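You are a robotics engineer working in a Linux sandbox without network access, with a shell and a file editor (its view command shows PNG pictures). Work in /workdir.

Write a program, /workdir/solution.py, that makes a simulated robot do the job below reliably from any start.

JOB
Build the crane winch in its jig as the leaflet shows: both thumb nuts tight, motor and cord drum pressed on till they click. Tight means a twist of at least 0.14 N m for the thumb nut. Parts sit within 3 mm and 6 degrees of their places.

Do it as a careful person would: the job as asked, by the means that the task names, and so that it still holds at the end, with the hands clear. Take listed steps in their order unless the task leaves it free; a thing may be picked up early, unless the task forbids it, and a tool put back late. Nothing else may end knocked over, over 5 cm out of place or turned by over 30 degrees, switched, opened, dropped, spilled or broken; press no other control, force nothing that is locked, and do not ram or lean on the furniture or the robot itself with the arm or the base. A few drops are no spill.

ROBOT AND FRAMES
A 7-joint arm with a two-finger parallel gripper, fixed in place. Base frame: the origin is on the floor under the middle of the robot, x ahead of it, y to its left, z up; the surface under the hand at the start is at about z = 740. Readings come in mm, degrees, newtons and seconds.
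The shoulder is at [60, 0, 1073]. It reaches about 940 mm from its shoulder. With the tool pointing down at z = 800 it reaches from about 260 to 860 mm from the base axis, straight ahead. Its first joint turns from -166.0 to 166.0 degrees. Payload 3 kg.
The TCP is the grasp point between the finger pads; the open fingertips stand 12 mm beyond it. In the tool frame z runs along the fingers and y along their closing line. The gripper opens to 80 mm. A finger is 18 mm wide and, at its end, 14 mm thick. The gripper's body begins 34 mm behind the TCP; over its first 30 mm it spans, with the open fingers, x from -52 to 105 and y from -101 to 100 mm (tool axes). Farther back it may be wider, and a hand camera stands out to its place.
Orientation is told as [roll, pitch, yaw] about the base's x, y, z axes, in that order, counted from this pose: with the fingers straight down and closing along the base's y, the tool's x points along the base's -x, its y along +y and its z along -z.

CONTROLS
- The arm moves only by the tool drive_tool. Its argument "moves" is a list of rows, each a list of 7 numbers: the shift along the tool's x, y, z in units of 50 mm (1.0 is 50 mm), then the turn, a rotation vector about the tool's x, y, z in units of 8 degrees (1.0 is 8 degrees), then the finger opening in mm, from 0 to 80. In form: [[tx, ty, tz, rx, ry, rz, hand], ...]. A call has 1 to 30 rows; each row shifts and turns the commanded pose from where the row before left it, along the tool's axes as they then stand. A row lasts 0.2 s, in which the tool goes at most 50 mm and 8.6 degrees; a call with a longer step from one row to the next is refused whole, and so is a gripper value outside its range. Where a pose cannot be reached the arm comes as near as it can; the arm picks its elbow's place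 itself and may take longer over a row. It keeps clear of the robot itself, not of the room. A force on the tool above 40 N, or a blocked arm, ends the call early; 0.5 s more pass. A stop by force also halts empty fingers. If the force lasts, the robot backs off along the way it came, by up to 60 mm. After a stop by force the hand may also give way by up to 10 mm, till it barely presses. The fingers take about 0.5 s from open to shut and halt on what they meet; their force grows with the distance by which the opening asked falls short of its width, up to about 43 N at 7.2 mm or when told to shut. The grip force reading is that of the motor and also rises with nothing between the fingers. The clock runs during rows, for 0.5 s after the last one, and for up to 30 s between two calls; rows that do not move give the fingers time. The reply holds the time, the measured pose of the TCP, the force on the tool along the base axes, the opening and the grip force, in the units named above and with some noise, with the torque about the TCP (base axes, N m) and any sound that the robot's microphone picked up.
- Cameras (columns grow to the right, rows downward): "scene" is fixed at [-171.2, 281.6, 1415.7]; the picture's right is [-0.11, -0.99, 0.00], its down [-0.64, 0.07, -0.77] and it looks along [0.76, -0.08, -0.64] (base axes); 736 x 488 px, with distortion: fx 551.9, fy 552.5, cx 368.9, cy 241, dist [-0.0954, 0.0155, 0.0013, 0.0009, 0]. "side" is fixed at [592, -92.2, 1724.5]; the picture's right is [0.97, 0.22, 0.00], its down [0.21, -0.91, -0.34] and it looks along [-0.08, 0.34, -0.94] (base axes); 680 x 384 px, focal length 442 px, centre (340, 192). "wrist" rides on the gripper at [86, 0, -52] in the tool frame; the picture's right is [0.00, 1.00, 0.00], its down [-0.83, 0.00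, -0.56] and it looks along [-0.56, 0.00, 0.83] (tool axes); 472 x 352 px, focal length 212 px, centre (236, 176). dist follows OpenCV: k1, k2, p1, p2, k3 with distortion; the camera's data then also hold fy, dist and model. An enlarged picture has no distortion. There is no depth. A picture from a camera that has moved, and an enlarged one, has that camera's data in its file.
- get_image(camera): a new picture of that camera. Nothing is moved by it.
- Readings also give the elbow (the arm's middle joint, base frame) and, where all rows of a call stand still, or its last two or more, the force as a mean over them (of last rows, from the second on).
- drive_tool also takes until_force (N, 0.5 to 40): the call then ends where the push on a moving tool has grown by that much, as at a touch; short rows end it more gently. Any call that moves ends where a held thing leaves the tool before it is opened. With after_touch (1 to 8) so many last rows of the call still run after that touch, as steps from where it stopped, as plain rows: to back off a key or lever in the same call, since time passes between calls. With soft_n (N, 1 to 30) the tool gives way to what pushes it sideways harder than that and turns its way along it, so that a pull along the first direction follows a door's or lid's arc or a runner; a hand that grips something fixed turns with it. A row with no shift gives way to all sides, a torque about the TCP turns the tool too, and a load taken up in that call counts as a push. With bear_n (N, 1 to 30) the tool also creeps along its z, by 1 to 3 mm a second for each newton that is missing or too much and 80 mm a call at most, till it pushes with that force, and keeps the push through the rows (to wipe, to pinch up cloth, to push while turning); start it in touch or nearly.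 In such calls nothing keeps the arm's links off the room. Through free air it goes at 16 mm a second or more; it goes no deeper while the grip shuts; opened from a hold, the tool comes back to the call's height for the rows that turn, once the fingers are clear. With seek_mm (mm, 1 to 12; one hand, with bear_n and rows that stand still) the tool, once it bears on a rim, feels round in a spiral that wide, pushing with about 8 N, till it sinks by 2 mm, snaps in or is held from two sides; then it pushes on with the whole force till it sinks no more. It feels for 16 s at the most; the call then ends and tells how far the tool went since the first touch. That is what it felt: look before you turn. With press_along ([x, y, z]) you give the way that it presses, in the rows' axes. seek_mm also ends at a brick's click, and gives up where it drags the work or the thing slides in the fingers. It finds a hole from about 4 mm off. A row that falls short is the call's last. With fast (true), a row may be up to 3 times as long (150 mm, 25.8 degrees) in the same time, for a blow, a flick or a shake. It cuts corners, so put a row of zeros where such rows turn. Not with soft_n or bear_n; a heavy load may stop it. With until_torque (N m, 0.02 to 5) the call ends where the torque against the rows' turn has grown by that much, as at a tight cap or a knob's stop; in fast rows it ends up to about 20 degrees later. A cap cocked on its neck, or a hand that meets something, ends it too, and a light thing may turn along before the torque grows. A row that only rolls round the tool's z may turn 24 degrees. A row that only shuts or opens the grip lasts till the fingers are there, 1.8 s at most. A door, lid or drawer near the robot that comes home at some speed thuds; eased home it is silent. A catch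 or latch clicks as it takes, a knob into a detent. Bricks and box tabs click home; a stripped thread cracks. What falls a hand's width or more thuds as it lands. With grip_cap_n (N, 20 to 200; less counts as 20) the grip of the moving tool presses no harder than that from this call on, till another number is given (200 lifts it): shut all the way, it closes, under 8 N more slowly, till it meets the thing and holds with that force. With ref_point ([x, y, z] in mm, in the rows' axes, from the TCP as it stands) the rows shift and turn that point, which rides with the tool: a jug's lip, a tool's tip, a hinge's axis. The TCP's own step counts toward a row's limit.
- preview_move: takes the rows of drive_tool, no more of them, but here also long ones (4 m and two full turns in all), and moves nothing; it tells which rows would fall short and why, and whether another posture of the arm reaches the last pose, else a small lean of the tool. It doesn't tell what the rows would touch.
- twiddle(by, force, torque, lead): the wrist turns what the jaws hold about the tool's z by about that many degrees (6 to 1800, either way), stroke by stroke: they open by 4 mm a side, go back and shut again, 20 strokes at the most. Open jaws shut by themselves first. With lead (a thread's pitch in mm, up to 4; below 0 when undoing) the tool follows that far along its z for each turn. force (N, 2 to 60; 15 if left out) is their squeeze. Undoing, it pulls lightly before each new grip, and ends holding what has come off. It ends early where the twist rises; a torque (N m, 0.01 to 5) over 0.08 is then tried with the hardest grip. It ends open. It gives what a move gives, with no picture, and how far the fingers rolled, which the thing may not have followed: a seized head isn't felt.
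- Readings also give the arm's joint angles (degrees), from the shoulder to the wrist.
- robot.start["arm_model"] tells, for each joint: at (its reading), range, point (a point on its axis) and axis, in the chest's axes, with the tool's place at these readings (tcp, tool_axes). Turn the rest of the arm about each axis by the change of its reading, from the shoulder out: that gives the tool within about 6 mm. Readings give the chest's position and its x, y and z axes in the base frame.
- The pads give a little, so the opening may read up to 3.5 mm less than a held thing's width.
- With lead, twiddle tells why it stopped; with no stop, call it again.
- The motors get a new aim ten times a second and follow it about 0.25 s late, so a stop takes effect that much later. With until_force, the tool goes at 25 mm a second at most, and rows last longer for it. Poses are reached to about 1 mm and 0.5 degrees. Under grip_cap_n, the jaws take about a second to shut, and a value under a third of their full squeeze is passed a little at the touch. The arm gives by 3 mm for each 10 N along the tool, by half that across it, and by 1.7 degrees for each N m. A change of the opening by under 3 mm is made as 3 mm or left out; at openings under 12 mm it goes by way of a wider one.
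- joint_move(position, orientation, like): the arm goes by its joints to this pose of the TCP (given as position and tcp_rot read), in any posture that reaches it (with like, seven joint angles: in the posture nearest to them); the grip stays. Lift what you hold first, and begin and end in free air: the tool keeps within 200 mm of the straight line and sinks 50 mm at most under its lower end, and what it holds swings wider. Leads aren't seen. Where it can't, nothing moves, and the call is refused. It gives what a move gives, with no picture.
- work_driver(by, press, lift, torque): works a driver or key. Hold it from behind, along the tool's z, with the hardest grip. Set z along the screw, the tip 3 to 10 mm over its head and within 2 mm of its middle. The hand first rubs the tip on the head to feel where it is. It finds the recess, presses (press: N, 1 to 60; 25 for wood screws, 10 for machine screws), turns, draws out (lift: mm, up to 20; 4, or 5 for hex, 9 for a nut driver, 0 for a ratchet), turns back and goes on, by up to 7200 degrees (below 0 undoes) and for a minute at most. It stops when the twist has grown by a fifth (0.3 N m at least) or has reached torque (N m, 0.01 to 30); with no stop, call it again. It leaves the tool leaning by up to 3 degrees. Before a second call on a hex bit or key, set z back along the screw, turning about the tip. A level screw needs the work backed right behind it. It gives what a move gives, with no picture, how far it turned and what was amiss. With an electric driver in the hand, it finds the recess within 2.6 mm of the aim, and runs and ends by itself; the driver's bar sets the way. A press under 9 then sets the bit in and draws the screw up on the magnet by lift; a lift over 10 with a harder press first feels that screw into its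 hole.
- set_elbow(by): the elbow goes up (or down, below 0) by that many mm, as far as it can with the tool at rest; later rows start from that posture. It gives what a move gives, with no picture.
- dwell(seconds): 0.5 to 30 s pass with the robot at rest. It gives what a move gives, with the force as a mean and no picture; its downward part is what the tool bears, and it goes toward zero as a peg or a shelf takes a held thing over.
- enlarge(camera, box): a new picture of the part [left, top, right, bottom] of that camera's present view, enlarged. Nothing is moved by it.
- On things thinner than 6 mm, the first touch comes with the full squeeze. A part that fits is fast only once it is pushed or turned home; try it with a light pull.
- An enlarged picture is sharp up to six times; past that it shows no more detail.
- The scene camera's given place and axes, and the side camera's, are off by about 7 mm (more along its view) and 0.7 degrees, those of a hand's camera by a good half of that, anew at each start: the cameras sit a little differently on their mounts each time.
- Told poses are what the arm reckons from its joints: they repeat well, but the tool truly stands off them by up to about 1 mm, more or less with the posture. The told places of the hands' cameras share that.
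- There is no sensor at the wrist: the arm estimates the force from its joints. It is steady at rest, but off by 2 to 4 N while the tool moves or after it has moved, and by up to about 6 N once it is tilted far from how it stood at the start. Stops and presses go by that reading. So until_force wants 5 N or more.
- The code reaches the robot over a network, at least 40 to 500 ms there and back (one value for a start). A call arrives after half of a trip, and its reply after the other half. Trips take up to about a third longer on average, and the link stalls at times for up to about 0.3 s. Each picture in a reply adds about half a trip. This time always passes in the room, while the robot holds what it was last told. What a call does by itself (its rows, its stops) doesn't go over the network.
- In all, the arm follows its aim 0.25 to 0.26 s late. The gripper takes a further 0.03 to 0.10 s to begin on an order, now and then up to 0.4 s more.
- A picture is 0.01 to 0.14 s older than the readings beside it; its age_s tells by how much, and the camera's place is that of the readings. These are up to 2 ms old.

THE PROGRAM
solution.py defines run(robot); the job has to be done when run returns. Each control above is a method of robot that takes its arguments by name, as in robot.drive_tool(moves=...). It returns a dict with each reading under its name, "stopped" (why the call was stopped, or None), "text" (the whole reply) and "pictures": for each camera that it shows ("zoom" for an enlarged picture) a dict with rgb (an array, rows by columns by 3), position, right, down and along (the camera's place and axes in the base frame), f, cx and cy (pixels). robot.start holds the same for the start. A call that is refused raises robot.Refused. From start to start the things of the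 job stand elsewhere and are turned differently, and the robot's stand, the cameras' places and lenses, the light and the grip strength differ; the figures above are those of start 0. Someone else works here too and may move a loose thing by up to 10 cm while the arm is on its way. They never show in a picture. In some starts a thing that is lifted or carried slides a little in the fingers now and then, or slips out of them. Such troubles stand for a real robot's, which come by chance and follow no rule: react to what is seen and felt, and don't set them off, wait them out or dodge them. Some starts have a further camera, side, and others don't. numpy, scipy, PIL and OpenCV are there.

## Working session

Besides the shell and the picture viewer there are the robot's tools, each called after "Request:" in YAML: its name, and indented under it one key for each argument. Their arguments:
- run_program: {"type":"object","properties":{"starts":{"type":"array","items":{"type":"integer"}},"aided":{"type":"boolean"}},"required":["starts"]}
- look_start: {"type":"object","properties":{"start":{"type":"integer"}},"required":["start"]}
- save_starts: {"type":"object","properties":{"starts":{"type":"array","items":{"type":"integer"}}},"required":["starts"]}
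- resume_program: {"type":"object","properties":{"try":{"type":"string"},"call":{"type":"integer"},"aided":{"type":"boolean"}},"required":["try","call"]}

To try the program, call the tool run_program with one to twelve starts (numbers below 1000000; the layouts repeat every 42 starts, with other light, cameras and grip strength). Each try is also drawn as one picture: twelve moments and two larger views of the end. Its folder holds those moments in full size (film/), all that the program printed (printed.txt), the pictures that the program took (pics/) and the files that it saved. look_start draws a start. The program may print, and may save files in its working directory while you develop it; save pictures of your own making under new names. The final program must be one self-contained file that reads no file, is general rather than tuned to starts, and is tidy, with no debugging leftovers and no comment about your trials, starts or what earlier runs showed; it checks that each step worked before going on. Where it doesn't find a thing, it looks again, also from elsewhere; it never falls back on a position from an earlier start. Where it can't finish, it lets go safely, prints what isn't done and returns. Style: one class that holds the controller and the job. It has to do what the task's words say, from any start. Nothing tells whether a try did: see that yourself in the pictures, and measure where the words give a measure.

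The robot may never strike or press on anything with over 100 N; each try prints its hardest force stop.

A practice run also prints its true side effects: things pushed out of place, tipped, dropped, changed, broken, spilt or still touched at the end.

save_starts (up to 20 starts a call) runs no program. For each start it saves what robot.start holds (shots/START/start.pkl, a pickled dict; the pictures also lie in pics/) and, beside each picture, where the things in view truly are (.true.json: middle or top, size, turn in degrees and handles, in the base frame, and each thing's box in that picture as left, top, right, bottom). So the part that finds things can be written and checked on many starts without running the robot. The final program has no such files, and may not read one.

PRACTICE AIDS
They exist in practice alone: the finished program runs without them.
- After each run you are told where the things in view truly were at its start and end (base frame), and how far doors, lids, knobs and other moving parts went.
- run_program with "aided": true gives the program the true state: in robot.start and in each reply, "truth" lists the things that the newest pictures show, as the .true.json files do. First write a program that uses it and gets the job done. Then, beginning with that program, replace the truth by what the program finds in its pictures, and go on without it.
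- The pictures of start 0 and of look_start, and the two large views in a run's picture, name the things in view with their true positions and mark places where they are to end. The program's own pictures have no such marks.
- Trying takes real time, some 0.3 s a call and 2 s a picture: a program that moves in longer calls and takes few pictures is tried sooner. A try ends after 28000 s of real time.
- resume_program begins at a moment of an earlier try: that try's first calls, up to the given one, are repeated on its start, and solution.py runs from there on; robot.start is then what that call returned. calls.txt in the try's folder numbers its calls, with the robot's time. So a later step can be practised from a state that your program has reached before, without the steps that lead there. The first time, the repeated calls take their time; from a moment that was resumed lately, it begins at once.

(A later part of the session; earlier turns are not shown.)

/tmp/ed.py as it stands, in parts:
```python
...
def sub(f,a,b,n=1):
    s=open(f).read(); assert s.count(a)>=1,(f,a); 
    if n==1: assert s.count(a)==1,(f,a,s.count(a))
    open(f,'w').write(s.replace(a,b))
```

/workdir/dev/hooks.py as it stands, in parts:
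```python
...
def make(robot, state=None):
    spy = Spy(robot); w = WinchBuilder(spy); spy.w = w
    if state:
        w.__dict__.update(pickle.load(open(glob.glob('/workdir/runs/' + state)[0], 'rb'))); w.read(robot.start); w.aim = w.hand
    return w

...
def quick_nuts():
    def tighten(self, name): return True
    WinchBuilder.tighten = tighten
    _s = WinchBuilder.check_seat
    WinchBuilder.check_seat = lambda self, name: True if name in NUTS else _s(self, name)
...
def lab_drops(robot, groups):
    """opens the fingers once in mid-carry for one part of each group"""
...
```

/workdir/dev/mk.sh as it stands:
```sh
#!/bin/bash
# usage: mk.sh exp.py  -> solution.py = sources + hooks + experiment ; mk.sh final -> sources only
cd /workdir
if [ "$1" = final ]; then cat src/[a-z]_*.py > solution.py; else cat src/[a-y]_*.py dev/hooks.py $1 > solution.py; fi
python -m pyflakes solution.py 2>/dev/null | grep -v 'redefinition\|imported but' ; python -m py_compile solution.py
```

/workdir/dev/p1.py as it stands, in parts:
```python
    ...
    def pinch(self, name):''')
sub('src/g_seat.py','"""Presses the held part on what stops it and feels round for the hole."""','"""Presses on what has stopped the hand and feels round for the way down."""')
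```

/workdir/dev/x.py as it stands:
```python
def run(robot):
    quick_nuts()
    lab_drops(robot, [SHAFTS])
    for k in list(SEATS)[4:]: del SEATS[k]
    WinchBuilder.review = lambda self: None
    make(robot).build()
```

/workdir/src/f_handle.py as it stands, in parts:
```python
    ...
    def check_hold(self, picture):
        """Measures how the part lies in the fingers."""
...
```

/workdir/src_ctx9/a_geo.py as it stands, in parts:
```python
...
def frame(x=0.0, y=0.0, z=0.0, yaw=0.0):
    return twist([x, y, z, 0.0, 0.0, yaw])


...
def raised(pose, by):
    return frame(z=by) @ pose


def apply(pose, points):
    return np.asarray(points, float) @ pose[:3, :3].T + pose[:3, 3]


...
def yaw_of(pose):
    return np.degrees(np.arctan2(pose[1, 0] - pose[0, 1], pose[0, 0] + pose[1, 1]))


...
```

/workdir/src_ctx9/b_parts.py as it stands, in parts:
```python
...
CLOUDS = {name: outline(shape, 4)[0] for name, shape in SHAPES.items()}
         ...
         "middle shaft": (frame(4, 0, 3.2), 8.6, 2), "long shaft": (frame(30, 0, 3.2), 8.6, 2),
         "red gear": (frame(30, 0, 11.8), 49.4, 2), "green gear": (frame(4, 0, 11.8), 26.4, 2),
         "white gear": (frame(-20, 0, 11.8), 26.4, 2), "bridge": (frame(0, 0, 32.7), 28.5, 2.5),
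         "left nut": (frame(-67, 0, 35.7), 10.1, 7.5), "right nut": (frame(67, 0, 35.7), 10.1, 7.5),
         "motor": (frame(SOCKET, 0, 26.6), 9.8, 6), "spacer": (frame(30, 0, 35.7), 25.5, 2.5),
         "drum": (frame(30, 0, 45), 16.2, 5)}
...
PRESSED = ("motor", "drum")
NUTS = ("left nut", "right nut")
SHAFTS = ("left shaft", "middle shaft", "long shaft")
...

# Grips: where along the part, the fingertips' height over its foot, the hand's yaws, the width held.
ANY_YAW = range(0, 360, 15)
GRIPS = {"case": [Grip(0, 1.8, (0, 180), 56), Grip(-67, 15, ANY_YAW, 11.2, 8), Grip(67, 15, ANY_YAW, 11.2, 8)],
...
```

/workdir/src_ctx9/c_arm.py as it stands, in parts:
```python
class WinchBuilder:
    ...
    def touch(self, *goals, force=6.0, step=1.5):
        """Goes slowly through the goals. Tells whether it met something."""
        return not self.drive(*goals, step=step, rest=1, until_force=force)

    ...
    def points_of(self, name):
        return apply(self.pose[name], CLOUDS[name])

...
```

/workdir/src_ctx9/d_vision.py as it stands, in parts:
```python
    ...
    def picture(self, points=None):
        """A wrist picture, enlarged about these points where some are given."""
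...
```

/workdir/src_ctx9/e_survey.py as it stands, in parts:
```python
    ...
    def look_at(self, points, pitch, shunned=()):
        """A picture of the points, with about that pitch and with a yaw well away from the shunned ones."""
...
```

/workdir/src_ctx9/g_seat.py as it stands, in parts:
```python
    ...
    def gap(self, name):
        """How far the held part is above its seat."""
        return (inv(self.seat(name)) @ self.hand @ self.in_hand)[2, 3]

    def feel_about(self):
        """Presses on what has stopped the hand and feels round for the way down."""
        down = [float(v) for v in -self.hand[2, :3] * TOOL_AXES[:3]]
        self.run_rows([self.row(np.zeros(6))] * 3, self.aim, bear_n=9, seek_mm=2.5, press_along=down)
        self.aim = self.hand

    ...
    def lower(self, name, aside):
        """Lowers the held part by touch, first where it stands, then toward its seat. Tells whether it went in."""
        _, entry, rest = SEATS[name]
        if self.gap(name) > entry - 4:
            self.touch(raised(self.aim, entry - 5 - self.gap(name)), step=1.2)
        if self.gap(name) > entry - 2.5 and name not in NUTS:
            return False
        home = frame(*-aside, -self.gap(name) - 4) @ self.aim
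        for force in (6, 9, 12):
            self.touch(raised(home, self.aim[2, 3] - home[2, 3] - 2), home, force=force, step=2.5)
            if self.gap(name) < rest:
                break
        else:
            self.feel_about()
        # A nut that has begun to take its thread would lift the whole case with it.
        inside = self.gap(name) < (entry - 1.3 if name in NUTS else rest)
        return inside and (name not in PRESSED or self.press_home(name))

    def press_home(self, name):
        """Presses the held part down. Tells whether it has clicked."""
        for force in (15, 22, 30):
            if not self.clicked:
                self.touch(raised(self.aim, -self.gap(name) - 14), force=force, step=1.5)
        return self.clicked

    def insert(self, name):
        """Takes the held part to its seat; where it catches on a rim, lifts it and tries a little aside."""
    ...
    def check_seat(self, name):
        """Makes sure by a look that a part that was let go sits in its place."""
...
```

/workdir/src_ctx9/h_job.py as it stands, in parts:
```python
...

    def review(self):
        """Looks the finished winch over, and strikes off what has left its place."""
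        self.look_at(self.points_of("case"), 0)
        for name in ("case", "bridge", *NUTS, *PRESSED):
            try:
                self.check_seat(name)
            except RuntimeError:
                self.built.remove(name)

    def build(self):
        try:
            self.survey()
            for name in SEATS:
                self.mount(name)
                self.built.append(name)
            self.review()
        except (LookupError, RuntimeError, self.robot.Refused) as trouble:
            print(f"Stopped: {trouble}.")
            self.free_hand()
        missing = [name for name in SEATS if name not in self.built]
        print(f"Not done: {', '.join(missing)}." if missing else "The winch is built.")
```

```bash
cd /workdir && cat > dev/p2.py <<'EOF'
import sys; sys.path.insert(0,'dev')
from ed import sub
sub('src/g_seat.py','''            self.touch(raised(home, self.aim[2, 3] - home[2, 3] - 2), home, force=force, step=2.5)
            if self.gap(name) < rest:
                break
        else:
            self.feel_about()
        # A nut that has begun to take its thread would lift the whole case with it.
        inside = self.gap(name) < (entry - 1.3 if name in NUTS else rest)
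        return inside and (name not in PRESSED or self.press_home(name))
''','''            self.touch(raised(home, self.aim[2, 3] - home[2, 3] - 2), home, force=force, step=2.5)
            if self.gap(name) > rest and name not in SHAFTS:
                self.check_hold(self.picture(apply(self.hand @ self.in_hand, CLOUDS[name])))
            if self.gap(name) < rest:
                break
        if self.gap(name) > rest and name == "bridge":
            self.feel_about()
        # A nut that has begun to take its thread would lift the whole case with it.
        inside = self.gap(name) < (entry - 1.3 if name in NUTS else rest)
        return self.press_home(name) if name in PRESSED and (inside or self.clicked) else inside
''')
sub('src/b_parts.py','''         "red gear": (frame(30, 0, 11.8), 49.4, 2), "green gear": (frame(4, 0, 11.8), 26.4, 2),
         "white gear": (frame(-20, 0, 11.8), 26.4, 2), "bridge"''','''         "red gear": (frame(30, 0, 11.8), 49.4, 6), "green gear": (frame(4, 0, 11.8), 26.4, 6),
         "white gear": (frame(-20, 0, 11.8), 26.4, 6), "bridge"''')
sub('src/b_parts.py','"spacer": (frame(30, 0, 35.7), 25.5, 2.5)','"spacer": (frame(30, 0, 35.7), 25.5, 6)')
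sub('src/b_parts.py','''
# Grips: where''','''# What is looked over once more after a step: the shafts before they are covered, and the finished winch.
REVIEWS = {"white gear": SHAFTS, "drum": ("case", "bridge", *NUTS, *PRESSED)}

# Grips: where''')
sub('src/h_job.py','''    def review(self):
        """Looks the finished winch over, and strikes off what has left its place."""
        self.look_at(self.points_of("case"), 0)
        for name in ("case", "bridge", *NUTS, *PRESSED):
            try:
                self.check_seat(name)
            except RuntimeError:
                self.built.remove(name)
''','''    def review(self, names):
        """Makes sure, from several sides if need be, that parts have not left their places."""
        unseen, yaws = list(names), []
        for pitch in (0, 30, 15):
            self.look_at(self.points_of("case"), pitch, yaws)
            yaws.append(yaw_of(self.hand))
            for name in list(unseen):
                with suppress(RuntimeError):
                    self.check_seat(name)
                    unseen.remove(name)
            if not unseen:
                return
        self.built = [name for name in self.built if name not in unseen]
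        raise LookupError(f"the {unseen[0]} has left its place")
''')
sub('src/h_job.py','''                self.built.append(name)
            self.review()
''','''                self.built.append(name)
                if name in REVIEWS:
                    self.review(REVIEWS[name])
''')
sub('dev/x.py','''    WinchBuilder.review = lambda self: None
''','')
EOF
python dev/p2.py; for s in 84 87 100; do echo == $s; tail -22 runs/038_start$s/log.txt | grep -v '>>\|<<' | cut -c1-160; done
```

```text
== 84
=== STATE drum after call 359
#360 t716 drive n5  p [51.3, -14.26, 173.4] [0.0, 0.0, 165.1] F [2.5, 2.4, -1.2] T 0.08 w 80.0 g 0.0 j3/7 23.6 -96.7  
   fit155 case q=0.74 d [0.19, 0.61, -0.05, -0.04, 0.17, -0.14] at [0.96, 0.7, 9.85] 0.1 tilt 0.4
   fit156 bridge q=0.81 d [-0.13, 0.53, 0.62, 0.09, 0.13, -0.23] at [0.58, 0.82, 43.17] 0.0 tilt 0.3
   fit157 left nut q=0.95 d [-0.08, 0.22, 0.92, 0.5, 0.07, 0.18] at [-66.11, 0.51, 46.52] -5.0 tilt 0.1
   fit158 left nut q=0.90 d [0.35, 0.27, 0.58, 0.19, -0.06, -0.25] at [67.94, 0.75, 46.07] 1.8 tilt 0.3
   fit159 motor q=0.80 d [-0.04, 0.46, 1.2, 0.05, -0.08, 0.01] at [-39.76, 0.81, 37.68] 0.6 tilt 0.4
   fit160 drum q=0.69 d [0.07, 0.0, -0.2, 0.18, 0.06, 0.0] at [30.24, 1.02, 54.63] 15.0 tilt 0.2
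PRINT The winch is built.
== 87
=== STATE drum after call 368
#369 t676 drive n5  p [39.35, -34.95, 174.9] [0.0, 0.1, 139.9] F [1.1, 1.5, 0.2] T -0.01 w 79.8 g 0.0 j3/7 31.5 -69.7  
   fit162 case q=0.77 d [0.11, 0.41, -0.79, -0.26, 0.14, 0.12] at [0.36, 0.55, 9.28] 0.3 tilt 0.2
   fit163 bridge q=0.76 d [0.61, 0.04, 0.66, -0.37, 0.11, 0.16] at [0.89, 0.0, 42.64] 0.3 tilt 0.2
   fit164 left nut q=0.94 d [0.08, 0.34, 1.3, -0.07, -0.05, -0.04] at [-66.33, -0.04, 46.51] 6.5 tilt 0.4
   fit165 left nut q=0.87 d [0.28, 0.66, 1.74, -0.09, -0.06, 0.37] at [67.83, 0.43, 46.5] 7.4 tilt 0.3
   fit166 motor q=0.83 d [0.12, 0.01, 1.15, -0.24, -0.15, 0.24] at [-39.63, -0.14, 37.17] 0.7 tilt 0.3
   fit167 drum q=0.65 d [0.19, 0.17, 0.27, -0.04, 0.08, -0.0] at [30.88, 0.36, 54.45] -14.5 tilt 0.2
PRINT The winch is built.
== 100
=== STATE drum after call 362
#363 t683 drive n6  p [36.73, 39.3, 174.3] [-0.3, -0.4, -134.4] F [-1.1, -0.3, -0.2] T -0.09 w 79.7 g 0.0 j3/7 33.3 -144.0  
   fit155 case q=0.70 d [0.11, 0.06, 0.32, 0.17, -0.23, 0.05] at [-0.06, 1.18, 10.5] 0.0 tilt 0.2
   fit156 bridge q=0.74 d [-0.17, 0.23, 0.53, 0.42, -0.15, 0.2] at [-0.25, 1.34, 43.73] 0.2 tilt 0.5
   fit157 left nut q=0.96 d [-0.13, 0.24, -0.21, -0.09, 0.07, -0.26] at [-68.19, 0.61, 45.9] -1.3 tilt 0.2
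   fit158 left nut q=0.92 d [0.07, -0.04, -0.3, -0.06, -0.07, 0.9] at [66.94, 0.92, 45.98] 5.8 tilt 0.3
   fit159 motor q=0.76 d [0.25, -0.21, 0.77, 0.08, -0.14, -0.16] at [-40.61, 1.41, 37.81] -0.3 tilt 0.5
   fit160 drum q=0.71 d [-0.34, -0.08, -0.08, -0.28, -0.04, 0.0] at [29.95, 1.6, 55.45] -14.8 tilt 0.3
PRINT The winch is built.
```

```bash
cd /workdir && cat > dev/x2.py <<'EOF'
def run(robot):
    quick_nuts()
    lab_drops(robot, [("case", "red gear", "green gear", "white gear"), ("bridge", "left nut", "right nut"), ("motor", "spacer", "drum")])
    make(robot).build()
EOF
dev/mk.sh dev/x2.py
```

```text
(no output)
```

Request:
run_program:
  starts: [85,88,89,91,93,96,99,102,126,128,129,132]
  aided: true

```text
start 85: the program ran to its end; ended at 857 s after 500 calls; force stops 0; side effects: none; picture: runs/039_start85/film.png
truly, at the start (base frame, mm): winch case middle [623.0, 72.0, 763.0], turned 4.0 degrees; long shaft middle [516.0, -389.0, 775.0], turned 82.0 degrees; red gear middle [456.0, -456.0, 756.0], turned 82.0 degrees; green gear middle [446.0, -520.0, 756.0], turned 82.0 degrees; white gear middle [465.0, -392.0, 756.0], turned 82.0 degrees; bridge plate middle [445.0, 153.0, 746.0], turned -105.0 degrees; spacer middle [290.0, 12.0, 744.0], turned 18.0 degrees; thumb nut middle [519.0, -46.0, 747.0], turned -49.0 degrees; thumb nut middle [310.0, -136.0, 747.0], turned -34.0 degrees; winch motor middle [492.0, -530.0, 766.0], turned -98.0 degrees; cord drum middle [330.0, -399.0, 752.0], turned -61.0 degrees; centre column middle [517.0, 350.0, 801.0], turned -90.0 degrees; collar middle [432.0, 355.0, 744.0], turned 90.0 degrees; top knob middle [362.0, 365.0, 755.0], turned -90.0 degrees
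truly, at the end (base frame, mm): winch case middle [517.0, -176.0, 773.0], turned -90.0 degrees; short shaft middle [518.0, -184.0, 770.0], turned 105.0 degrees; short shaft middle [518.0, -161.0, 770.0], turned -165.0 degrees; red gear middle [518.0, -211.0, 772.0], turned 75.0 degrees; green gear middle [517.0, -184.0, 772.0], turned 90.0 degrees; white gear middle [517.0, -161.0, 772.0], turned 136.0 degrees; bridge plate middle [518.0, -181.0, 789.0], turned -90.0 degrees; spacer middle [518.0, -211.0, 790.0], turned -27.0 degrees; thumb nut middle [517.0, -114.0, 798.0], turned -60.0 degrees; thumb nut middle [517.0, -248.0, 798.0], turned -45.0 degrees; winch motor middle [518.0, -140.0, 796.0], turned -89.0 degrees; cord drum middle [518.0, -211.0, 807.0], turned 14.0 degrees; leaflet middle [719.0, -289.0, 873.0], turned -93.0 degrees; gear stand middle [476.0, -459.0, 749.0], turned -98.0 degrees
Trying again: LAB dropped the green gear at row 10 of 19.
Trying again: LAB dropped the right nut at row 9 of 14.
Trying again: LAB dropped the motor at row 19 of 23.
Trying again: the motor does not go in.
The winch is built.

start 88: the program ran to its end; ended at 809 s after 392 calls; force stops 0; side effects: none; picture: runs/039_start88/film.png
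truly, at the start (base frame, mm): winch case middle [658.0, 283.0, 763.0], turned 139.0 degrees; long shaft middle [739.0, 54.0, 775.0], turned 113.0 degrees; short shaft middle [756.0, 13.0, 763.0], turned 113.0 degrees; short shaft middle [774.0, -29.0, 763.0], turned 113.0 degrees; red gear middle [722.0, -35.0, 756.0], turned 113.0 degrees; green gear middle [747.0, -94.0, 756.0], turned 113.0 degrees; white gear middle [697.0, 25.0, 756.0], turned 113.0 degrees; bridge plate middle [424.0, 437.0, 746.0], turned -148.0 degrees; spacer middle [817.0, 115.0, 744.0], turned -101.0 degrees; thumb nut middle [452.0, 130.0, 747.0], turned -60.0 degrees; thumb nut middle [458.0, 310.0, 747.0], turned 60.0 degrees; winch motor middle [792.0, -79.0, 766.0], turned -67.0 degrees; cord drum middle [547.0, -3.0, 752.0], turned 100.0 degrees; centre column middle [224.0, 578.0, 801.0], turned -45.0 degrees
truly, at the end (base frame, mm): winch case middle [596.0, 206.0, 773.0], turned -45.0 degrees; short shaft middle [602.0, 200.0, 770.0], turned 150.0 degrees; short shaft middle [585.0, 217.0, 770.0], turned -147.0 degrees; red gear middle [620.0, 182.0, 772.0], turned 105.0 degrees; green gear middle [602.0, 200.0, 772.0], turned -180.0 degrees; white gear middle [585.0, 217.0, 772.0], turned 151.0 degrees; bridge plate middle [599.0, 203.0, 789.0], turned -45.0 degrees; spacer middle [620.0, 182.0, 790.0], turned -82.0 degrees; thumb nut middle [552.0, 250.0, 798.0], turned -65.0 degrees; thumb nut middle [647.0, 156.0, 798.0], turned 30.0 degrees; winch motor middle [570.0, 232.0, 796.0], turned -45.0 degrees; cord drum middle [620.0, 182.0, 807.0], turned 124.0 degrees; leaflet middle [803.0, 393.0, 873.0], turned -50.0 degrees; gear stand middle [741.0, -28.0, 749.0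], turned -67.0 degrees
Trying again: LAB dropped the case at row 20 of 26.
Trying again: LAB dropped the left nut at row 9 of 11.
Trying again: LAB dropped the drum at row 11 of 14.
The winch is built.

start 89: the program ran to its end; ended at 2962 s after 1091 calls; force stops 1, the hardest at 40 N; side effects: none; picture: runs/039_start89/film.png
truly, at the start (base frame, mm): winch case middle [434.0, 438.0, 763.0], turned 113.0 degrees; long shaft middle [721.0, 144.0, 775.0], turned 115.0 degrees; short shaft middle [741.0, 103.0, 763.0], turned 115.0 degrees; short shaft middle [760.0, 62.0, 763.0], turned 115.0 degrees; red gear middle [708.0, 55.0, 756.0], turned 115.0 degrees; green gear middle [736.0, -4.0, 756.0], turned 115.0 degrees; white gear middle [680.0, 113.0, 756.0], turned 115.0 degrees; bridge plate middle [354.0, 254.0, 746.0], turned -165.0 degrees; spacer middle [473.0, 171.0, 744.0], turned 44.0 degrees; thumb nut middle [453.0, 55.0, 747.0], turned -98.0 degrees; thumb nut middle [684.0, 319.0, 747.0], turned -137.0 degrees; winch motor middle [780.0, 13.0, 766.0], turned -65.0 degrees; cord drum middle [428.0, 132.0, 752.0], turned -159.0 degrees; leaflet middle [707.0, 484.0, 873.0], turned -42.0 degrees; gear stand middle [726.0, 63.0, 749.0], turned -65.0 degrees
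truly, at the end (base frame, mm): winch case middle [560.0, 242.0, 773.0], turned -45.0 degrees; short shaft middle [567.0, 236.0, 770.0], turned 147.0 degrees; red gear middle [585.0, 217.0, 772.0], turned 105.0 degrees; green gear middle [567.0, 236.0, 772.0], turned 180.0 degrees; white gear middle [550.0, 253.0, 772.0], turned 167.0 degrees; bridge plate middle [564.0, 238.0, 789.0], turned -45.0 degrees; thumb nut middle [516.0, 286.0, 798.0], turned 0.0 degrees; thumb nut middle [611.0, 191.0, 798.0], turned -120.0 degrees; winch motor middle [535.0, 267.0, 796.0], turned -46.0 degrees; cord drum middle [585.0, 217.0, 807.0], turned -158.0 degrees; leaflet middle [707.0, 484.0, 873.0], turned -42.0 degrees; gear stand middle [726.0, 63.0, 749.0], turned -65.0 degrees
Trying again: LAB dropped the white gear at row 9 of 13.
Trying again: the white gear lies where it cannot be gripped well.
Trying again: the fingers missed the white gear.
Trying again: the white gear lies where it cannot be gripped well.
Trying again: LAB dropped the left nut at row 10 of 14.
Trying again: LAB dropped the spacer at row 4 of 12.
The winch is built.

start 91: the program ran to its end; ended at 1281 s after 453 calls; force stops 0; side effects: none; picture: runs/039_start91/film.png
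truly, at the start (base frame, mm): winch case middle [85.0, 537.0, 763.0], turned -27.0 degrees; long shaft middle [494.0, 589.0, 775.0], turned -168.0 degrees; red gear middle [577.0, 555.0, 756.0], turned -168.0 degrees; green gear middle [641.0, 569.0, 756.0], turned -168.0 degrees; white gear middle [514.0, 542.0, 756.0], turned -168.0 degrees; bridge plate middle [91.0, 356.0, 746.0], turned 17.0 degrees; spacer middle [261.0, 286.0, 744.0], turned 25.0 degrees; thumb nut middle [397.0, 415.0, 747.0], turned -114.0 degrees; thumb nut middle [387.0, 294.0, 747.0], turned -129.0 degrees; winch motor middle [634.0, 616.0, 766.0], turned 12.0 degrees; cord drum middle [303.0, 378.0, 752.0], turned -99.0 degrees
truly, at the end (base frame, mm): winch case middle [325.0, 517.0, 773.0], turned 0.0 degrees; long shaft middle [360.0, 517.0, 782.0], turned -135.0 degrees; short shaft middle [334.0, 517.0, 770.0], turned -168.0 degrees; short shaft middle [310.0, 517.0, 770.0], turned -147.0 degrees; red gear middle [360.0, 516.0, 772.0], turned 165.0 degrees; green gear middle [334.0, 517.0, 772.0], turned -173.0 degrees; white gear middle [310.0, 517.0, 772.0], turned -69.0 degrees; bridge plate middle [290.0, 427.0, 746.0], turned 13.0 degrees; spacer middle [261.0, 286.0, 744.0], turned 25.0 degrees; thumb nut middle [397.0, 415.0, 747.0], turned -114.0 degrees; thumb nut middle [387.0, 294.0, 747.0], turned -129.0 degrees; winch motor middle [635.0, 615.0, 766.0], turned 12.0 degrees; cord drum middle [303.0, 378.0, 752.0], turned -99.0 degrees; leaflet middle [221.0, 775.0, 873.0], turned 0.0 degrees; gear stand middle [574.0, 574.0, 749.0], turned 12.0 degrees
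Trying again: LAB dropped the white gear at row 10 of 14.
Trying again: the fingers met something beside the white gear.
Trying again: the fingers met something beside the white gear.
Trying again: the fingers met something beside the white gear.
Trying again: the fingers met something beside the white gear.
Trying again: LAB dropped the bridge at row 13 of 18.
Trying again: the fingers met something beside the bridge.
Trying again: the fingers met something beside the bridge.
Trying again: the fingers met something beside the bridge.
Trying again: the fingers met something beside the bridge.
Trying again: the fingers met something beside the bridge.
Trying again: the fingers met something beside the bridge.
Trying again: the fingers met something beside the bridge.
Trying again: the fingers met something beside the bridge.
Trying again: the fingers met something beside the bridge.
Trying again: the fingers met something beside the bridge.
Trying again: the fingers met something beside the bridge.
Trying again: the fingers met something beside the bridge.
Trying again: the fingers met something beside the bridge.
Trying again: the fingers met something beside the bridge.
Trying again: the fingers met something beside the bridge.
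Stopped: no way was found to mount the bridge.
Not done: bridge, left nut, right nut, motor, spacer, drum.

start 93: the program ran to its end; ended at 853 s after 429 calls; force stops 0; side effects: none; picture: runs/039_start93/film.png
truly, at the start (base frame, mm): winch case middle [434.0, 432.0, 763.0], turned 93.0 degrees; long shaft middle [773.0, 137.0, 775.0], turned 107.0 degrees; short shaft middle [799.0, 51.0, 763.0], turned 107.0 degrees; red gear middle [747.0, 50.0, 756.0], turned 107.0 degrees; green gear middle [766.0, -12.0, 756.0], turned 107.0 degrees; white gear middle [728.0, 113.0, 756.0], turned 107.0 degrees; bridge plate middle [245.0, 366.0, 746.0], turned -155.0 degrees; spacer middle [601.0, 309.0, 744.0], turned 159.0 degrees; thumb nut middle [380.0, 238.0, 747.0], turned 137.0 degrees; thumb nut middle [454.0, 171.0, 747.0], turned 157.0 degrees; winch motor middle [812.0, -1.0, 766.0], turned -73.0 degrees; cord drum middle [671.0, 313.0, 752.0], turned 166.0 degrees; leaflet middle [719.0, 462.0, 873.0], turned -43.0 degrees
truly, at the end (base frame, mm): winch case middle [560.0, 242.0, 773.0], turned -45.0 degrees; short shaft middle [566.0, 236.0, 770.0], turned 148.0 degrees; short shaft middle [549.0, 252.0, 770.0], turned -169.0 degrees; red gear middle [585.0, 217.0, 772.0], turned 91.0 degrees; green gear middle [566.0, 236.0, 772.0], turned -180.0 degrees; white gear middle [549.0, 252.0, 772.0], turned 149.0 degrees; bridge plate middle [564.0, 238.0, 789.0], turned -45.0 degrees; thumb nut middle [516.0, 286.0, 798.0], turned 135.0 degrees; thumb nut middle [611.0, 191.0, 798.0], turned 135.0 degrees; winch motor middle [535.0, 267.0, 796.0], turned -45.0 degrees; cord drum middle [585.0, 217.0, 807.0],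 turned -128.0 degrees; gear stand middle [765.0, 54.0, 749.0], turned -73.0 degrees; leaflet middle [719.0, 462.0, 873.0], turned -43.0 degrees
Trying again: LAB dropped the case at row 6 of 21.
Trying again: the bridge is not where it was.
Trying again: LAB dropped the left nut at row 7 of 10.
Trying again: the left nut has to be gripped anew.
Trying again: LAB dropped the drum at row 9 of 12.
The winch is built.

start 96: the program ran to its end; ended at 980 s after 468 calls; force stops 0; side effects: none; picture: runs/039_start96/film.png
truly, at the start (base frame, mm): winch case middle [22.0, 687.0, 763.0], turned 4.0 degrees; long shaft middle [343.0, 654.0, 775.0], turned 168.0 degrees; red gear middle [406.0, 589.0, 756.0], turned 168.0 degrees; green gear middle [469.0, 575.0, 756.0], turned 168.0 degrees; white gear middle [342.0, 603.0, 756.0], turned 168.0 degrees; bridge plate middle [-65.0, 425.0, 746.0], turned -94.0 degrees; spacer middle [217.0, 409.0, 744.0], turned 134.0 degrees; thumb nut middle [204.0, 708.0, 747.0], turned 122.0 degrees; thumb nut middle [261.0, 545.0, 747.0], turned 24.0 degrees; winch motor middle [482.0, 620.0, 766.0], turned -12.0 degrees; cord drum middle [343.0, 499.0, 752.0], turned 155.0 degrees; centre column middle [-400.0, 567.0, 801.0], turned 0.0 degrees; collar middle [-405.0, 482.0, 744.0], turned 180.0 degrees; top knob middle [-415.0, 412.0, 755.0], turned 0.0 degrees; leaflet middle [94.0, 851.0, 873.0], turned -2.0 degrees
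truly, at the end (base frame, mm): winch case middle [125.0, 567.0, 773.0], turned 0.0 degrees; short shaft middle [134.0, 568.0, 770.0], turned 166.0 degrees; short shaft middle [110.0, 568.0, 770.0], turned 117.0 degrees; red gear middle [160.0, 568.0, 772.0], turned -66.0 degrees; green gear middle [134.0, 568.0, 772.0], turned -135.0 degrees; white gear middle [110.0, 568.0, 772.0], turned -165.0 degrees; bridge plate middle [130.0, 567.0, 789.0], turned 0.0 degrees; spacer middle [160.0, 568.0, 790.0], turned 135.0 degrees; thumb nut middle [197.0, 567.0, 798.0], turned 135.0 degrees; thumb nut middle [63.0, 567.0, 798.0], turned 91.0 degrees; winch motor middle [90.0, 567.0, 796.0], turned 1.0 degrees; cord drum middle [160.0, 568.0, 807.0], turned 140.0 degrees; gear stand middle [410.0, 608.0, 749.0], turned -12.0 degrees; leaflet middle [94.0, 851.0, 873.0], turned -2.0 degrees
Trying again: LAB dropped the red gear at row 7 of 16.
Trying again: LAB dropped the left nut at row 5 of 15.
Trying again: the left nut has to be gripped anew.
Trying again: the left nut has to be gripped anew.
Trying again: the left nut has to be gripped anew.
Trying again: LAB dropped the motor at row 5 of 21.
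The winch is built.

start 99: the program ran to its end; ended at 691 s after 364 calls; force stops 0; side effects: none; picture: runs/039_start99/film.png
truly, at the start (base frame, mm): winch case middle [511.0, 361.0, 763.0], turned 135.0 degrees; long shaft middle [826.0, 75.0, 775.0], turned 125.0 degrees; red gear middle [827.0, -15.0, 756.0], turned 125.0 degrees; green gear middle [865.0, -68.0, 756.0], turned 125.0 degrees; white gear middle [790.0, 39.0, 756.0], turned 125.0 degrees; bridge plate middle [476.0, 179.0, 746.0], turned 124.0 degrees; spacer middle [769.0, 259.0, 744.0], turned 91.0 degrees; thumb nut middle [559.0, 84.0, 747.0], turned 6.0 degrees; thumb nut middle [606.0, -34.0, 747.0], turned -110.0 degrees; winch motor middle [905.0, -44.0, 766.0], turned -55.0 degrees; cord drum middle [713.0, -111.0, 752.0], turned -7.0 degrees; centre column middle [295.0, 578.0, 801.0], turned -45.0 degrees; collar middle [231.0, 521.0, 744.0], turned 135.0 degrees; top knob middle [175.0, 479.0, 755.0], turned -45.0 degrees; leaflet middle [761.0, 472.0, 873.0], turned -48.0 degrees; crown gear middle [111.0, 542.0, 748.0], turned -45.0 degrees
truly, at the end (base frame, mm): winch case middle [666.0, 206.0, 773.0], turned -45.0 degrees; short shaft middle [656.0, 217.0, 770.0], turned 146.0 degrees; red gear middle [691.0, 181.0, 772.0], turned 135.0 degrees; green gear middle [673.0, 200.0, 772.0], turned 120.0 degrees; white gear middle [656.0, 217.0, 772.0], turned 150.0 degrees; bridge plate middle [670.0, 203.0, 789.0], turned -45.0 degrees; thumb nut middle [717.0, 155.0, 798.0], turned 60.0 degrees; thumb nut middle [623.0, 250.0, 798.0], turned -90.0 degrees; winch motor middle [642.0, 231.0, 796.0], turned -44.0 degrees; cord drum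 middle [692.0, 182.0, 807.0], turned 3.0 degrees; gear stand middle [843.0, -4.0, 749.0], turned -55.0 degrees; leaflet middle [761.0, 472.0, 873.0], turned -48.0 degrees
Trying again: LAB dropped the case at row 20 of 26.
Trying again: LAB dropped the bridge at row 22 of 28.
Trying again: LAB dropped the drum at row 5 of 18.
The winch is built.

start 102: the program ran to its end; ended at 1330 s after 520 calls; force stops 0; side effects: none; picture: runs/039_start102/film.png
truly, at the start (base frame, mm): winch case middle [482.0, 508.0, 763.0], turned -57.0 degrees; long shaft middle [800.0, 100.0, 775.0], turned 134.0 degrees; red gear middle [817.0, 12.0, 756.0], turned 134.0 degrees; green gear middle [862.0, -35.0, 756.0], turned 134.0 degrees; white gear middle [772.0, 58.0, 756.0], turned 134.0 degrees; bridge plate middle [366.0, 353.0, 746.0], turned 160.0 degrees; spacer middle [577.0, 314.0, 744.0], turned 5.0 degrees; thumb nut middle [770.0, 205.0, 747.0], turned -89.0 degrees; thumb nut middle [475.0, 94.0, 747.0], turned -71.0 degrees; winch motor middle [898.0, -4.0, 766.0], turned -46.0 degrees; cord drum middle [612.0, -1.0, 752.0], turned 91.0 degrees
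truly, at the end (base frame, mm): winch case middle [666.0, 206.0, 773.0], turned -45.0 degrees; red gear middle [690.0, 181.0, 772.0], turned 180.0 degrees; green gear middle [672.0, 200.0, 772.0], turned 119.0 degrees; white gear middle [655.0, 217.0, 772.0], turned 156.0 degrees; bridge plate middle [669.0, 203.0, 789.0], turned -45.0 degrees; spacer middle [577.0, 314.0, 744.0], turned 5.0 degrees; thumb nut middle [622.0, 250.0, 798.0], turned -15.0 degrees; thumb nut middle [716.0, 155.0, 798.0], turned 150.0 degrees; winch motor middle [875.0, -18.0, 753.0], turned -92.0 degrees; cord drum middle [612.0, -1.0, 752.0], turned 91.0 degrees; gear stand middle [833.0, 25.0, 749.0], turned -45.0 degrees; leaflet middle [846.0, 374.0, 873.0], turned -42.0 degrees
Trying again: LAB dropped the white gear at row 6 of 13.
Trying again: LAB dropped the right nut at row 9 of 15.
Trying again: the right nut has to be gripped anew.
Trying again: the right nut has to be gripped anew.
Trying again: LAB dropped the motor at row 3 of 21.
Trying again: the fingers met something beside the motor.
Trying again: the fingers met something beside the motor.
Trying again: the fingers met something beside the motor.
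Trying again: the fingers met something beside the motor.
Trying again: the fingers met something beside the motor.
Trying again: the fingers met something beside the motor.
Trying again: the fingers met something beside the motor.
Trying again: the fingers met something beside the motor.
Trying again: the fingers met something beside the motor.
Trying again: the fingers met something beside the motor.
Trying again: the fingers met something beside the motor.
Trying again: the fingers met something beside the motor.
Trying again: the fingers met something beside the motor.
Trying again: the fingers met something beside the motor.
Trying again: the fingers met something beside the motor.
Stopped: no way was found to mount the motor.
Not done: motor, spacer, drum.

start 126: the program ran to its end; ended at 1866 s after 604 calls; force stops 2, the hardest at 40 N; side effects: none; picture: runs/039_start126/film.png
truly, at the start (base frame, mm): winch case middle [340.0, 385.0, 763.0], turned 116.0 degrees; long shaft middle [783.0, 181.0, 775.0], turned 134.0 degrees; short shaft middle [814.0, 149.0, 763.0], turned 134.0 degrees; short shaft middle [845.0, 116.0, 763.0], turned 134.0 degrees; red gear middle [799.0, 93.0, 756.0], turned 134.0 degrees; green gear middle [844.0, 46.0, 756.0], turned 134.0 degrees; white gear middle [754.0, 140.0, 756.0], turned 134.0 degrees; bridge plate middle [484.0, 154.0, 746.0], turned -24.0 degrees; spacer middle [459.0, 289.0, 744.0], turned -106.0 degrees; thumb nut middle [523.0, 337.0, 747.0], turned -116.0 degrees; thumb nut middle [394.0, 102.0, 747.0], turned -180.0 degrees; winch motor middle [880.0, 76.0, 766.0], turned -46.0 degrees; cord drum middle [504.0, 5.0, 752.0], turned 17.0 degrees; centre column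 middle [224.0, 578.0, 801.0], turned -45.0 degrees
truly, at the end (base frame, mm): winch case middle [595.0, 207.0, 773.0], turned -45.0 degrees; long shaft middle [620.0, 182.0, 782.0], turned 164.0 degrees; red gear middle [620.0, 182.0, 772.0], turned 145.0 degrees; green gear middle [602.0, 200.0, 772.0], turned 105.0 degrees; white gear middle [585.0, 217.0, 772.0], turned 150.0 degrees; bridge plate middle [599.0, 203.0, 789.0], turned -45.0 degrees; spacer middle [459.0, 289.0, 744.0], turned -106.0 degrees; thumb nut middle [551.0, 250.0, 798.0], turned -134.0 degrees; thumb nut middle [646.0, 156.0, 798.0], turned 135.0 degrees; winch motor middle [567.0, 72.0, 747.0], turned -112.0 degrees; cord drum middle [504.0, 5.0, 752.0], turned 17.0 degrees; gear stand middle [814.0, 107.0, 749.0], turned -46.0 degrees; leaflet middle [853.0, 338.0, 873.0], turned -44.0 degrees
Trying again: LAB dropped the red gear at row 3 of 14.
Trying again: the fingers missed the red gear.
Trying again: the fingers missed the red gear.
Trying again: the fingers missed the red gear.
Trying again: LAB dropped the motor at row 13 of 19.
Trying again: the motor has to be gripped anew.
Trying again: the motor has to be gripped anew.
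Trying again: the motor has to be gripped anew.
Trying again: the motor has to be gripped anew.
Trying again: the motor has to be gripped anew.
Trying again: the motor has to be gripped anew.
Trying again: the fingers missed the motor.
Trying again: the motor has to be gripped anew.
Trying again: the motor has to be gripped anew.
Trying again: the motor lies where it cannot be gripped well.
Trying again: the motor has to be gripped anew.
Trying again: the motor has to be gripped anew.
Trying again: the motor has to be gripped anew.
Trying again: the fingers missed the motor.
Trying again: the motor lies where it cannot be gripped well.
Stopped: no way was found to mount the motor.
Not done: motor, spacer, drum.

start 128: the program ran to its end; ended at 6509 s after 1207 calls; force stops 1, the hardest at 40 N; side effects: wi drum on the floor; picture: runs/039_start128/film.png
truly, at the start (base frame, mm): winch case middle [522.0, 489.0, 763.0], turned -148.0 degrees; long shaft middle [818.0, 184.0, 775.0], turned 122.0 degrees; red gear middle [815.0, 94.0, 756.0], turned 122.0 degrees; green gear middle [850.0, 39.0, 756.0], turned 122.0 degrees; white gear middle [781.0, 149.0, 756.0], turned 122.0 degrees; bridge plate middle [332.0, 398.0, 746.0], turned -89.0 degrees; spacer middle [613.0, 397.0, 744.0], turned -62.0 degrees; thumb nut middle [687.0, 353.0, 747.0], turned -75.0 degrees; thumb nut middle [735.0, 305.0, 747.0], turned 123.0 degrees; winch motor middle [891.0, 61.0, 766.0], turned -58.0 degrees; cord drum middle [562.0, 18.0, 752.0], turned 18.0 degrees; centre column middle [224.0, 648.0, 801.0], turned -45.0 degrees; collar middle [161.0, 592.0, 744.0], turned 135.0 degrees; top knob middle [104.0, 549.0, 755.0], turned -45.0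 degrees
truly, at the end (base frame, mm): winch case middle [595.0, 277.0, 773.0], turned -45.0 degrees; red gear middle [620.0, 252.0, 772.0], turned 180.0 degrees; green gear middle [602.0, 271.0, 772.0], turned -135.0 degrees; white gear middle [585.0, 287.0, 772.0], turned 165.0 degrees; bridge plate middle [599.0, 274.0, 789.0], turned -45.0 degrees; spacer middle [620.0, 253.0, 790.0], turned -107.0 degrees; thumb nut middle [646.0, 226.0, 798.0], turned -120.0 degrees; thumb nut middle [552.0, 321.0, 798.0], turned 180.0 degrees; winch motor middle [570.0, 303.0, 796.0], turned -45.0 degrees; cord drum middle [-747.0, -857.0, 12.0], turned -142.0 degrees; centre column middle [224.0, 648.0, 801.0], turned -45.0 degrees; collar middle [161.0, 592.0, 744.0], turned 135.0 degrees; leaflet middle [856.0, 421.0, 873.0], turned -43.0 degrees; striped canopy middle [139.0, 762.0, 760.0], turned -45.0 degrees
Trying again: LAB dropped the green gear at row 5 of 19.
Trying again: LAB dropped the right nut at row 10 of 12.
Trying again: LAB dropped the motor at row 20 of 22.
Trying again: the motor lies where it cannot be gripped well.
Trying again: the motor lies where it cannot be gripped well.
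Trying again: the motor lies where it cannot be gripped well.
Trying again: the motor lies where it cannot be gripped well.
Trying again: the motor lies where it cannot be gripped well.
Trying again: the motor lies where it cannot be gripped well.
Trying again: the motor lies where it cannot be gripped well.
Trying again: the drum slipped out of the fingers.
Stopped: the drum was not found.
Not done: drum.

start 129: the program ran to its end; ended at 1153 s after 448 calls; force stops 0; side effects: none; picture: runs/039_start129/film.png
truly, at the start (base frame, mm): winch case middle [15.0, 569.0, 763.0], turned -143.0 degrees; long shaft middle [457.0, 492.0, 775.0], turned -152.0 degrees; red gear middle [547.0, 483.0, 756.0], turned -152.0 degrees; green gear middle [604.0, 514.0, 756.0], turned -152.0 degrees; white gear middle [489.0, 453.0, 756.0], turned -152.0 degrees; bridge plate middle [334.0, 384.0, 746.0], turned -155.0 degrees; spacer middle [123.0, 350.0, 744.0], turned 141.0 degrees; thumb nut middle [133.0, 613.0, 747.0], turned 167.0 degrees; thumb nut middle [139.0, 572.0, 747.0], turned -114.0 degrees; winch motor middle [585.0, 556.0, 766.0], turned 28.0 degrees; cord drum middle [491.0, 306.0, 752.0], turned 165.0 degrees; leaflet middle [326.0, 793.0, 873.0], turned -2.0 degrees
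truly, at the end (base frame, mm): winch case middle [275.0, 517.0, 773.0], turned 0.0 degrees; red gear middle [310.0, 517.0, 772.0], turned -105.0 degrees; green gear middle [284.0, 517.0, 772.0], turned -90.0 degrees; white gear middle [260.0, 517.0, 772.0], turned -105.0 degrees; bridge plate middle [280.0, 517.0, 789.0], turned 0.0 degrees; spacer middle [123.0, 350.0, 744.0], turned 141.0 degrees; thumb nut middle [213.0, 517.0, 798.0], turned -80.0 degrees; thumb nut middle [94.0, 185.0, 53.0], turned -117.0 degrees; winch motor middle [585.0, 557.0, 766.0], turned 28.0 degrees; cord drum middle [491.0, 306.0, 752.0], turned 165.0 degrees; gear stand middle [538.0, 501.0, 749.0], turned 28.0 degrees
Trying again: LAB dropped the green gear at row 9 of 18.
Trying again: LAB dropped the left nut at row 8 of 13.
Trying again: the right nut is not where it was.
Stopped: the right nut was not found.
Not done: right nut, motor, spacer, drum.

start 132: the program ran to its end; ended at 1049 s after 417 calls; force stops 0; side effects: none; picture: runs/039_start132/film.png
truly, at the start (base frame, mm): winch case middle [484.0, 501.0, 763.0], turned -86.0 degrees; long shaft middle [788.0, 165.0, 775.0], turned 140.0 degrees; short shaft middle [823.0, 136.0, 763.0], turned 140.0 degrees; short shaft middle [858.0, 108.0, 763.0], turned 140.0 degrees; red gear middle [814.0, 79.0, 756.0], turned 140.0 degrees; green gear middle [864.0, 37.0, 756.0], turned 140.0 degrees; white gear middle [764.0, 120.0, 756.0], turned 140.0 degrees; bridge plate middle [384.0, 237.0, 746.0], turned 110.0 degrees; spacer middle [556.0, 195.0, 744.0], turned 146.0 degrees; thumb nut middle [477.0, 117.0, 747.0], turned 95.0 degrees; thumb nut middle [746.0, 34.0, 747.0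], turned 11.0 degrees; winch motor middle [897.0, 72.0, 766.0], turned -40.0 degrees; cord drum middle [646.0, 337.0, 752.0], turned 37.0 degrees
truly, at the end (base frame, mm): winch case middle [595.0, 43.0, 763.0], turned -67.0 degrees; long shaft middle [609.0, 10.0, 772.0], turned 147.0 degrees; short shaft middle [599.0, 35.0, 760.0], turned 125.0 degrees; short shaft middle [590.0, 57.0, 761.0], turned 99.0 degrees; red gear middle [609.0, 11.0, 762.0], turned 93.0 degrees; green gear middle [585.0, 47.0, 760.0], turned -77.0 degrees; white gear middle [765.0, 118.0, 756.0], turned 140.0 degrees; bridge plate middle [384.0, 237.0, 746.0], turned 110.0 degrees; spacer middle [556.0, 195.0, 744.0], turned 146.0 degrees; thumb nut middle [477.0, 117.0, 747.0], turned 95.0 degrees; thumb nut middle [746.0, 34.0, 747.0], turned 11.0 degrees; winch motor middle [897.0, 70.0, 766.0], turned -39.0 degrees; cord drum middle [646.0, 337.0, 752.0], turned 37.0 degrees; gear stand middle [828.0, 92.0, 749.0], turned -40.0 degrees; leaflet middle [849.0, 353.0, 873.0], turned -38.0 degrees
Trying again: LAB dropped the case at row 20 of 22.
Trying again: the green gear slipped out of the fingers.
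Trying again: the green gear slipped out of the fingers.
Trying again: the green gear lies where it cannot be gripped well.
Trying again: the green gear lies where it cannot be gripped well.
Trying again: the fingers met something beside the green gear.
Trying again: the fingers met something beside the green gear.
Trying again: the fingers met something beside the green gear.
Trying again: the fingers met something beside the green gear.
Trying again: the fingers met something beside the green gear.
Trying again: the fingers met something beside the green gear.
Trying again: the fingers met something beside the green gear.
Trying again: the fingers met something beside the green gear.
Trying again: the fingers met something beside the green gear.
Trying again: the fingers met something beside the green gear.
Trying again: the fingers met something beside the green gear.
Trying again: the fingers met something beside the green gear.
Stopped: no way was found to mount the green gear.
Not done: green gear, white gear, bridge, left nut, right nut, motor, spacer, drum.
```

```bash
cd /workdir && cat dev/lv.sh; awk '/>> mount bridge/,0' runs/039_start91/log.txt | grep -v 'TRUE in hand\|enlar\|fit' | sed -n 8,60p | cut -c1-220
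```

```text
#!/bin/bash
# lv.sh RUN_startN 'from-regex' 'to-regex' [max lines] [width]: compact log range
cat /workdir/runs/$1/log.txt | sed 's/, /,/g; s/drive //; s/ T [-0-9.]* w/ w/; s/ j3\/7 [-0-9.]* [-0-9.]*//; s/out of reach,approached as far as the arm can/OOR/; s/: the force on the tool changed.*//; s/until_force/uf/; s/stopped in row/STOP/' | uniq | sed -n "/$2/,/$3/p" | cut -c1-${5:-150} | head -${4:-60}
>> insert bridge
#264 t601 drive n7  p [-245.3, -162.24, 38.7] [0.1, -0.1, -162.6] F [0.0, 0.3, -0.8] T -0.03 w 33.5 g 24.2 j3/7 11.1 -93.7  
#265 t605 drive n15  p [-26.18, -13.46, 122.6] [0.4, -0.2, -178.6] F [-0.3, -0.9, -1.2] T 0.0 w 41.6 g 0.0 j3/7 17.7 -109.7  
PRINT Trying again: LAB dropped the bridge at row 13 of 18.
#266 t607 drive n3  p [-26.38, -13.76, 122.5] [0.4, -0.1, -178.6] F [-0.3, -0.7, -1.4] T 0.01 w 50.7 g 0.1 j3/7 17.6 -109.6  
#267 t609 drive n5  p [-27.18, -13.26, 167.0] [0.3, -0.1, -178.6] F [0.9, 0.6, -0.8] T -0.09 w 50.7 g 0.0 j3/7 19.6 -111.5  
>> comb bridge
#268 t611 drive n5  p [33.62, -13.55, 197.3] [-0.2, -0.1, 179.8] F [1.2, 0.4, -2.1] T 0.01 w 79.6 g 0.2 j3/7 15.6 -117.1  
    TRUE moved bridge plate [-42.7, -94.9, 5.4] yaw 11.9 tilt 0
#270 t615 drive n15  p [-29.96, -67.06, 197.5] [0.0, 0.0, 79.8] F [0.5, 0.6, 0.1] T -0.07 w 79.6 g 0.1 j3/7 10.0 -17.1  
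#272 t619 drive n13  p [-74.58, -13.19, 197.3] [0.3, -0.1, -0.3] F [2.8, -2.1, 0.6] T -0.03 w 79.6 g 0.1 j3/7 8.9 70.4  
   REC r273 bridge 3d [-20.0, -13.0, 42.0] score 0.14 at [-36.9, -2.6, 12.7] tilt 10.8 yaw 7 15.0s
#274 t637 drive n7  p [10.62, -13.32, 176.6] [0.4, 29.8, -0.2] F [1.3, -1.2, 0.4] T -0.07 w 79.6 g 0.1 j3/7 6.7 42.0  
   REC r275 bridge scan [-20.0, -13.0, 15.0] score 0.25 at [4.3, -80.0, 15.0] tilt 17.0 yaw 15 5.3s
#276 t646 drive n7  p [-50.38, -79.43, 180.3] [0.3, 0.0, -0.3] F [1.5, -0.4, -0.7] T -0.06 w 79.6 g 0.1 j3/7 5.2 63.6  
#278 t650 drive n15  p [12.74, -134.12, 179.6] [-0.1, -0.4, 99.5] F [-0.1, -0.3, -1.1] T 0.05 w 79.6 g 0.1 j3/7 5.3 -46.2  
#280 t654 drive n15  p [55.25, -61.99, 180.5] [-0.2, 0.3, -160.3] F [-0.3, -1.3, -0.3] T 0.04 w 79.6 g 0.1 j3/7 9.8 -143.0  
   REC r281 bridge 3d [4.0, -80.0, 25.0] score 0.28 at [-18.4, -89.3, 6.2] tilt 1.6 yaw 12 12.9s
#282 t670 drive n4  p [32.94, -71.35, 185.9] [-0.2, 0.3, -160.3] F [2.0, 0.6, -1.7] T -0.05 w 79.6 g 0.0 j3/7 10.7 -142.0  
#284 t674 drive n15  p [-9.77, -142.89, 185.4] [-0.3, -0.1, 99.8] F [2.3, 0.4, -0.6] T -0.11 w 79.6 g 0.0 j3/7 8.3 -45.0  
#286 t679 drive n15  p [-72.79, -88.89, 185.3] [0.1, -0.3, -0.4] F [1.7, -0.9, -0.5] T 0.0 w 79.6 g 0.0 j3/7 15.9 66.1  
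   REC r287 bridge 3d [-18.0, -89.0, 30.0] score 0.39 at [-41.7, -94.8, 6.0] tilt 1.1 yaw 12 11.6s
#288 t693 drive n3  p [-96.8, -94.66, 185.1] [0.1, -0.3, -0.4] F [1.0, 0.4, -0.8] T -0.07 w 79.6 g 0.1 j3/7 17.3 67.7  
#290 t697 drive n15  p [-33.78, -147.35, 185.2] [-0.3, -0.1, 99.9] F [0.1, -0.1, -0.1] T -0.08 w 79.6 g 0.0 j3/7 9.3 -43.3  
#292 t702 drive n15  p [8.13, -76.62, 185.1] [-0.3, 0.1, -160.5] F [-0.4, -0.9, -0.9] T -0.02 w 79.6 g 0.1 j3/7 5.6 -141.4  
   REC r293 bridge 3d [-42.0, -95.0, 30.0] score 0.40 at [-42.1, -94.6, 6.0] tilt 2.3 yaw 13 10.4s
<< comb bridge  
   FOUND bridge at [-42.3, -94.5, 6.6] tilt 0.0 yaw 12
>> pick bridge
=== STATE grip293 after call 293
   GRIP bridge at [-42.3, -94.5, 6.6] tilt 0.0 yaw 12 pitch -0 roll 0 wrist 8 in-hand tilt 0 hold [-40.6, -0.0, 11.0] (37, 25) 1.0s
#294 t718 drive n19  p [-82.31, -102.88, 52.0] [-0.1, -0.3, 102.2] F [0.1, -1.4, -1.6] T -0.01 w 37.2 g 0.0 j3/7 4.4 -33.3  
=== STATE grip295 after call 295
   GRIP bridge at [-42.1, -94.8, 7.3] tilt 0.0 yaw 12 pitch 0 roll -0 wrist 8 in-hand tilt 0 hold [-40.6, 0.0, 11.0] (37, 25) 1.1s
#296 t722 drive n2  p [-82.31, -102.48, 30.2] [-0.1, -0.3, 102.2] F [1.1, -1.7, -0.4] T 0.08 w 37.2 g 0.0 j3/7 3.7 -32.5  
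#297 t724 drive n6 {'until_force': 10} p [-82.01, -102.18, 15.8] [-0.1, -0.3, 102.2] F [-0.3, -1.6, -0.1] T -0.09 w 37.2 g 0.1 j3/7 3.2 -32.1 stopped in row 6: the force on the tool changed by as much as was aske 
PRINT Trying again: the fingers met something beside the bridge.
#298 t726 drive n5  p [-82.11, -101.98, 61.1] [-0.1, -0.3, 102.2] F [-0.4, 0.6, -2.4] T -0.1 w 37.2 g 0.1 j3/7 5.4 -33.1  
>> comb bridge
#299 t728 drive n8  p [-32.28, -147.76, 185.6] [0.1, 0.0, 100.0] F [-0.7, 0.1, -0.6] T -0.04 w 79.6 g 0.1 j3/7 4.9 -43.6  
#301 t732 drive n15  p [9.03, -75.52, 185.1] [0.1, -0.2, -160.1] F [0.0, -1.6, -1.4] T -0.14 w 79.6 g 0.0 j3/7 8.6 -141.2  
#303 t740 drive n28  p [-95.9, -93.86, 185.0] [0.1, -0.1, 0.1] F [2.3, 0.3, -1.2] T -0.05 w 79.6 g 0.2 j3/7 11.4 67.0  
   REC r304 bridge 3d [-42.0, -95.0, 30.0] score 0.40 at [-42.1, -93.4, 6.0] tilt 1.2 yaw 12 12.4s
<< comb bridge  
   FOUND bridge at [-41.6, -93.7, 6.5] tilt 0.0 yaw 12
>> pick bridge
=== STATE grip304 after call 304
   GRIP bridge at [-41.6, -93.7, 6.5] tilt 0.0 yaw 12 pitch -0 roll 0 wrist 8 in-hand tilt 0 hold [-40.6, -0.0, 11.0] (37, 25) 1.6s
#305 t759 drive n19  p [-81.11, -102.68, 53.0] [0.2, 0.1, 102.5] F [1.1, -0.8, -0.2] T -0.02 w 37.2 g 0.0 j3/7 5.8 -32.8  
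=== STATE grip306 after call 306
   GRIP bridge at [-41.6, -94.0, 7.0] tilt 0.0 yaw 12 pitch -0 roll -0 wrist 8 in-hand tilt 0 hold [-40.6, 0.0, 11.0] (37, 25) 1.4s
#307 t763 drive n2  p [-81.11, -102.38, 30.6] [0.2, 0.1, 102.5] F [0.2, -1.2, -0.9] T -0.02 w 37.2 g 0.0 j3/7 4.8 -31.9  
#308 t765 drive n6 {'until_force': 10} p [-80.41, -101.78, 15.7] [0.1, 0.0, 102.5] F [0.6, -0.7, 0.2] T -0.04 w 37.2 g 0.0 j3/7 4.1 -31.3 stopped in row 6: the force on the tool changed by as much as was aske 
```

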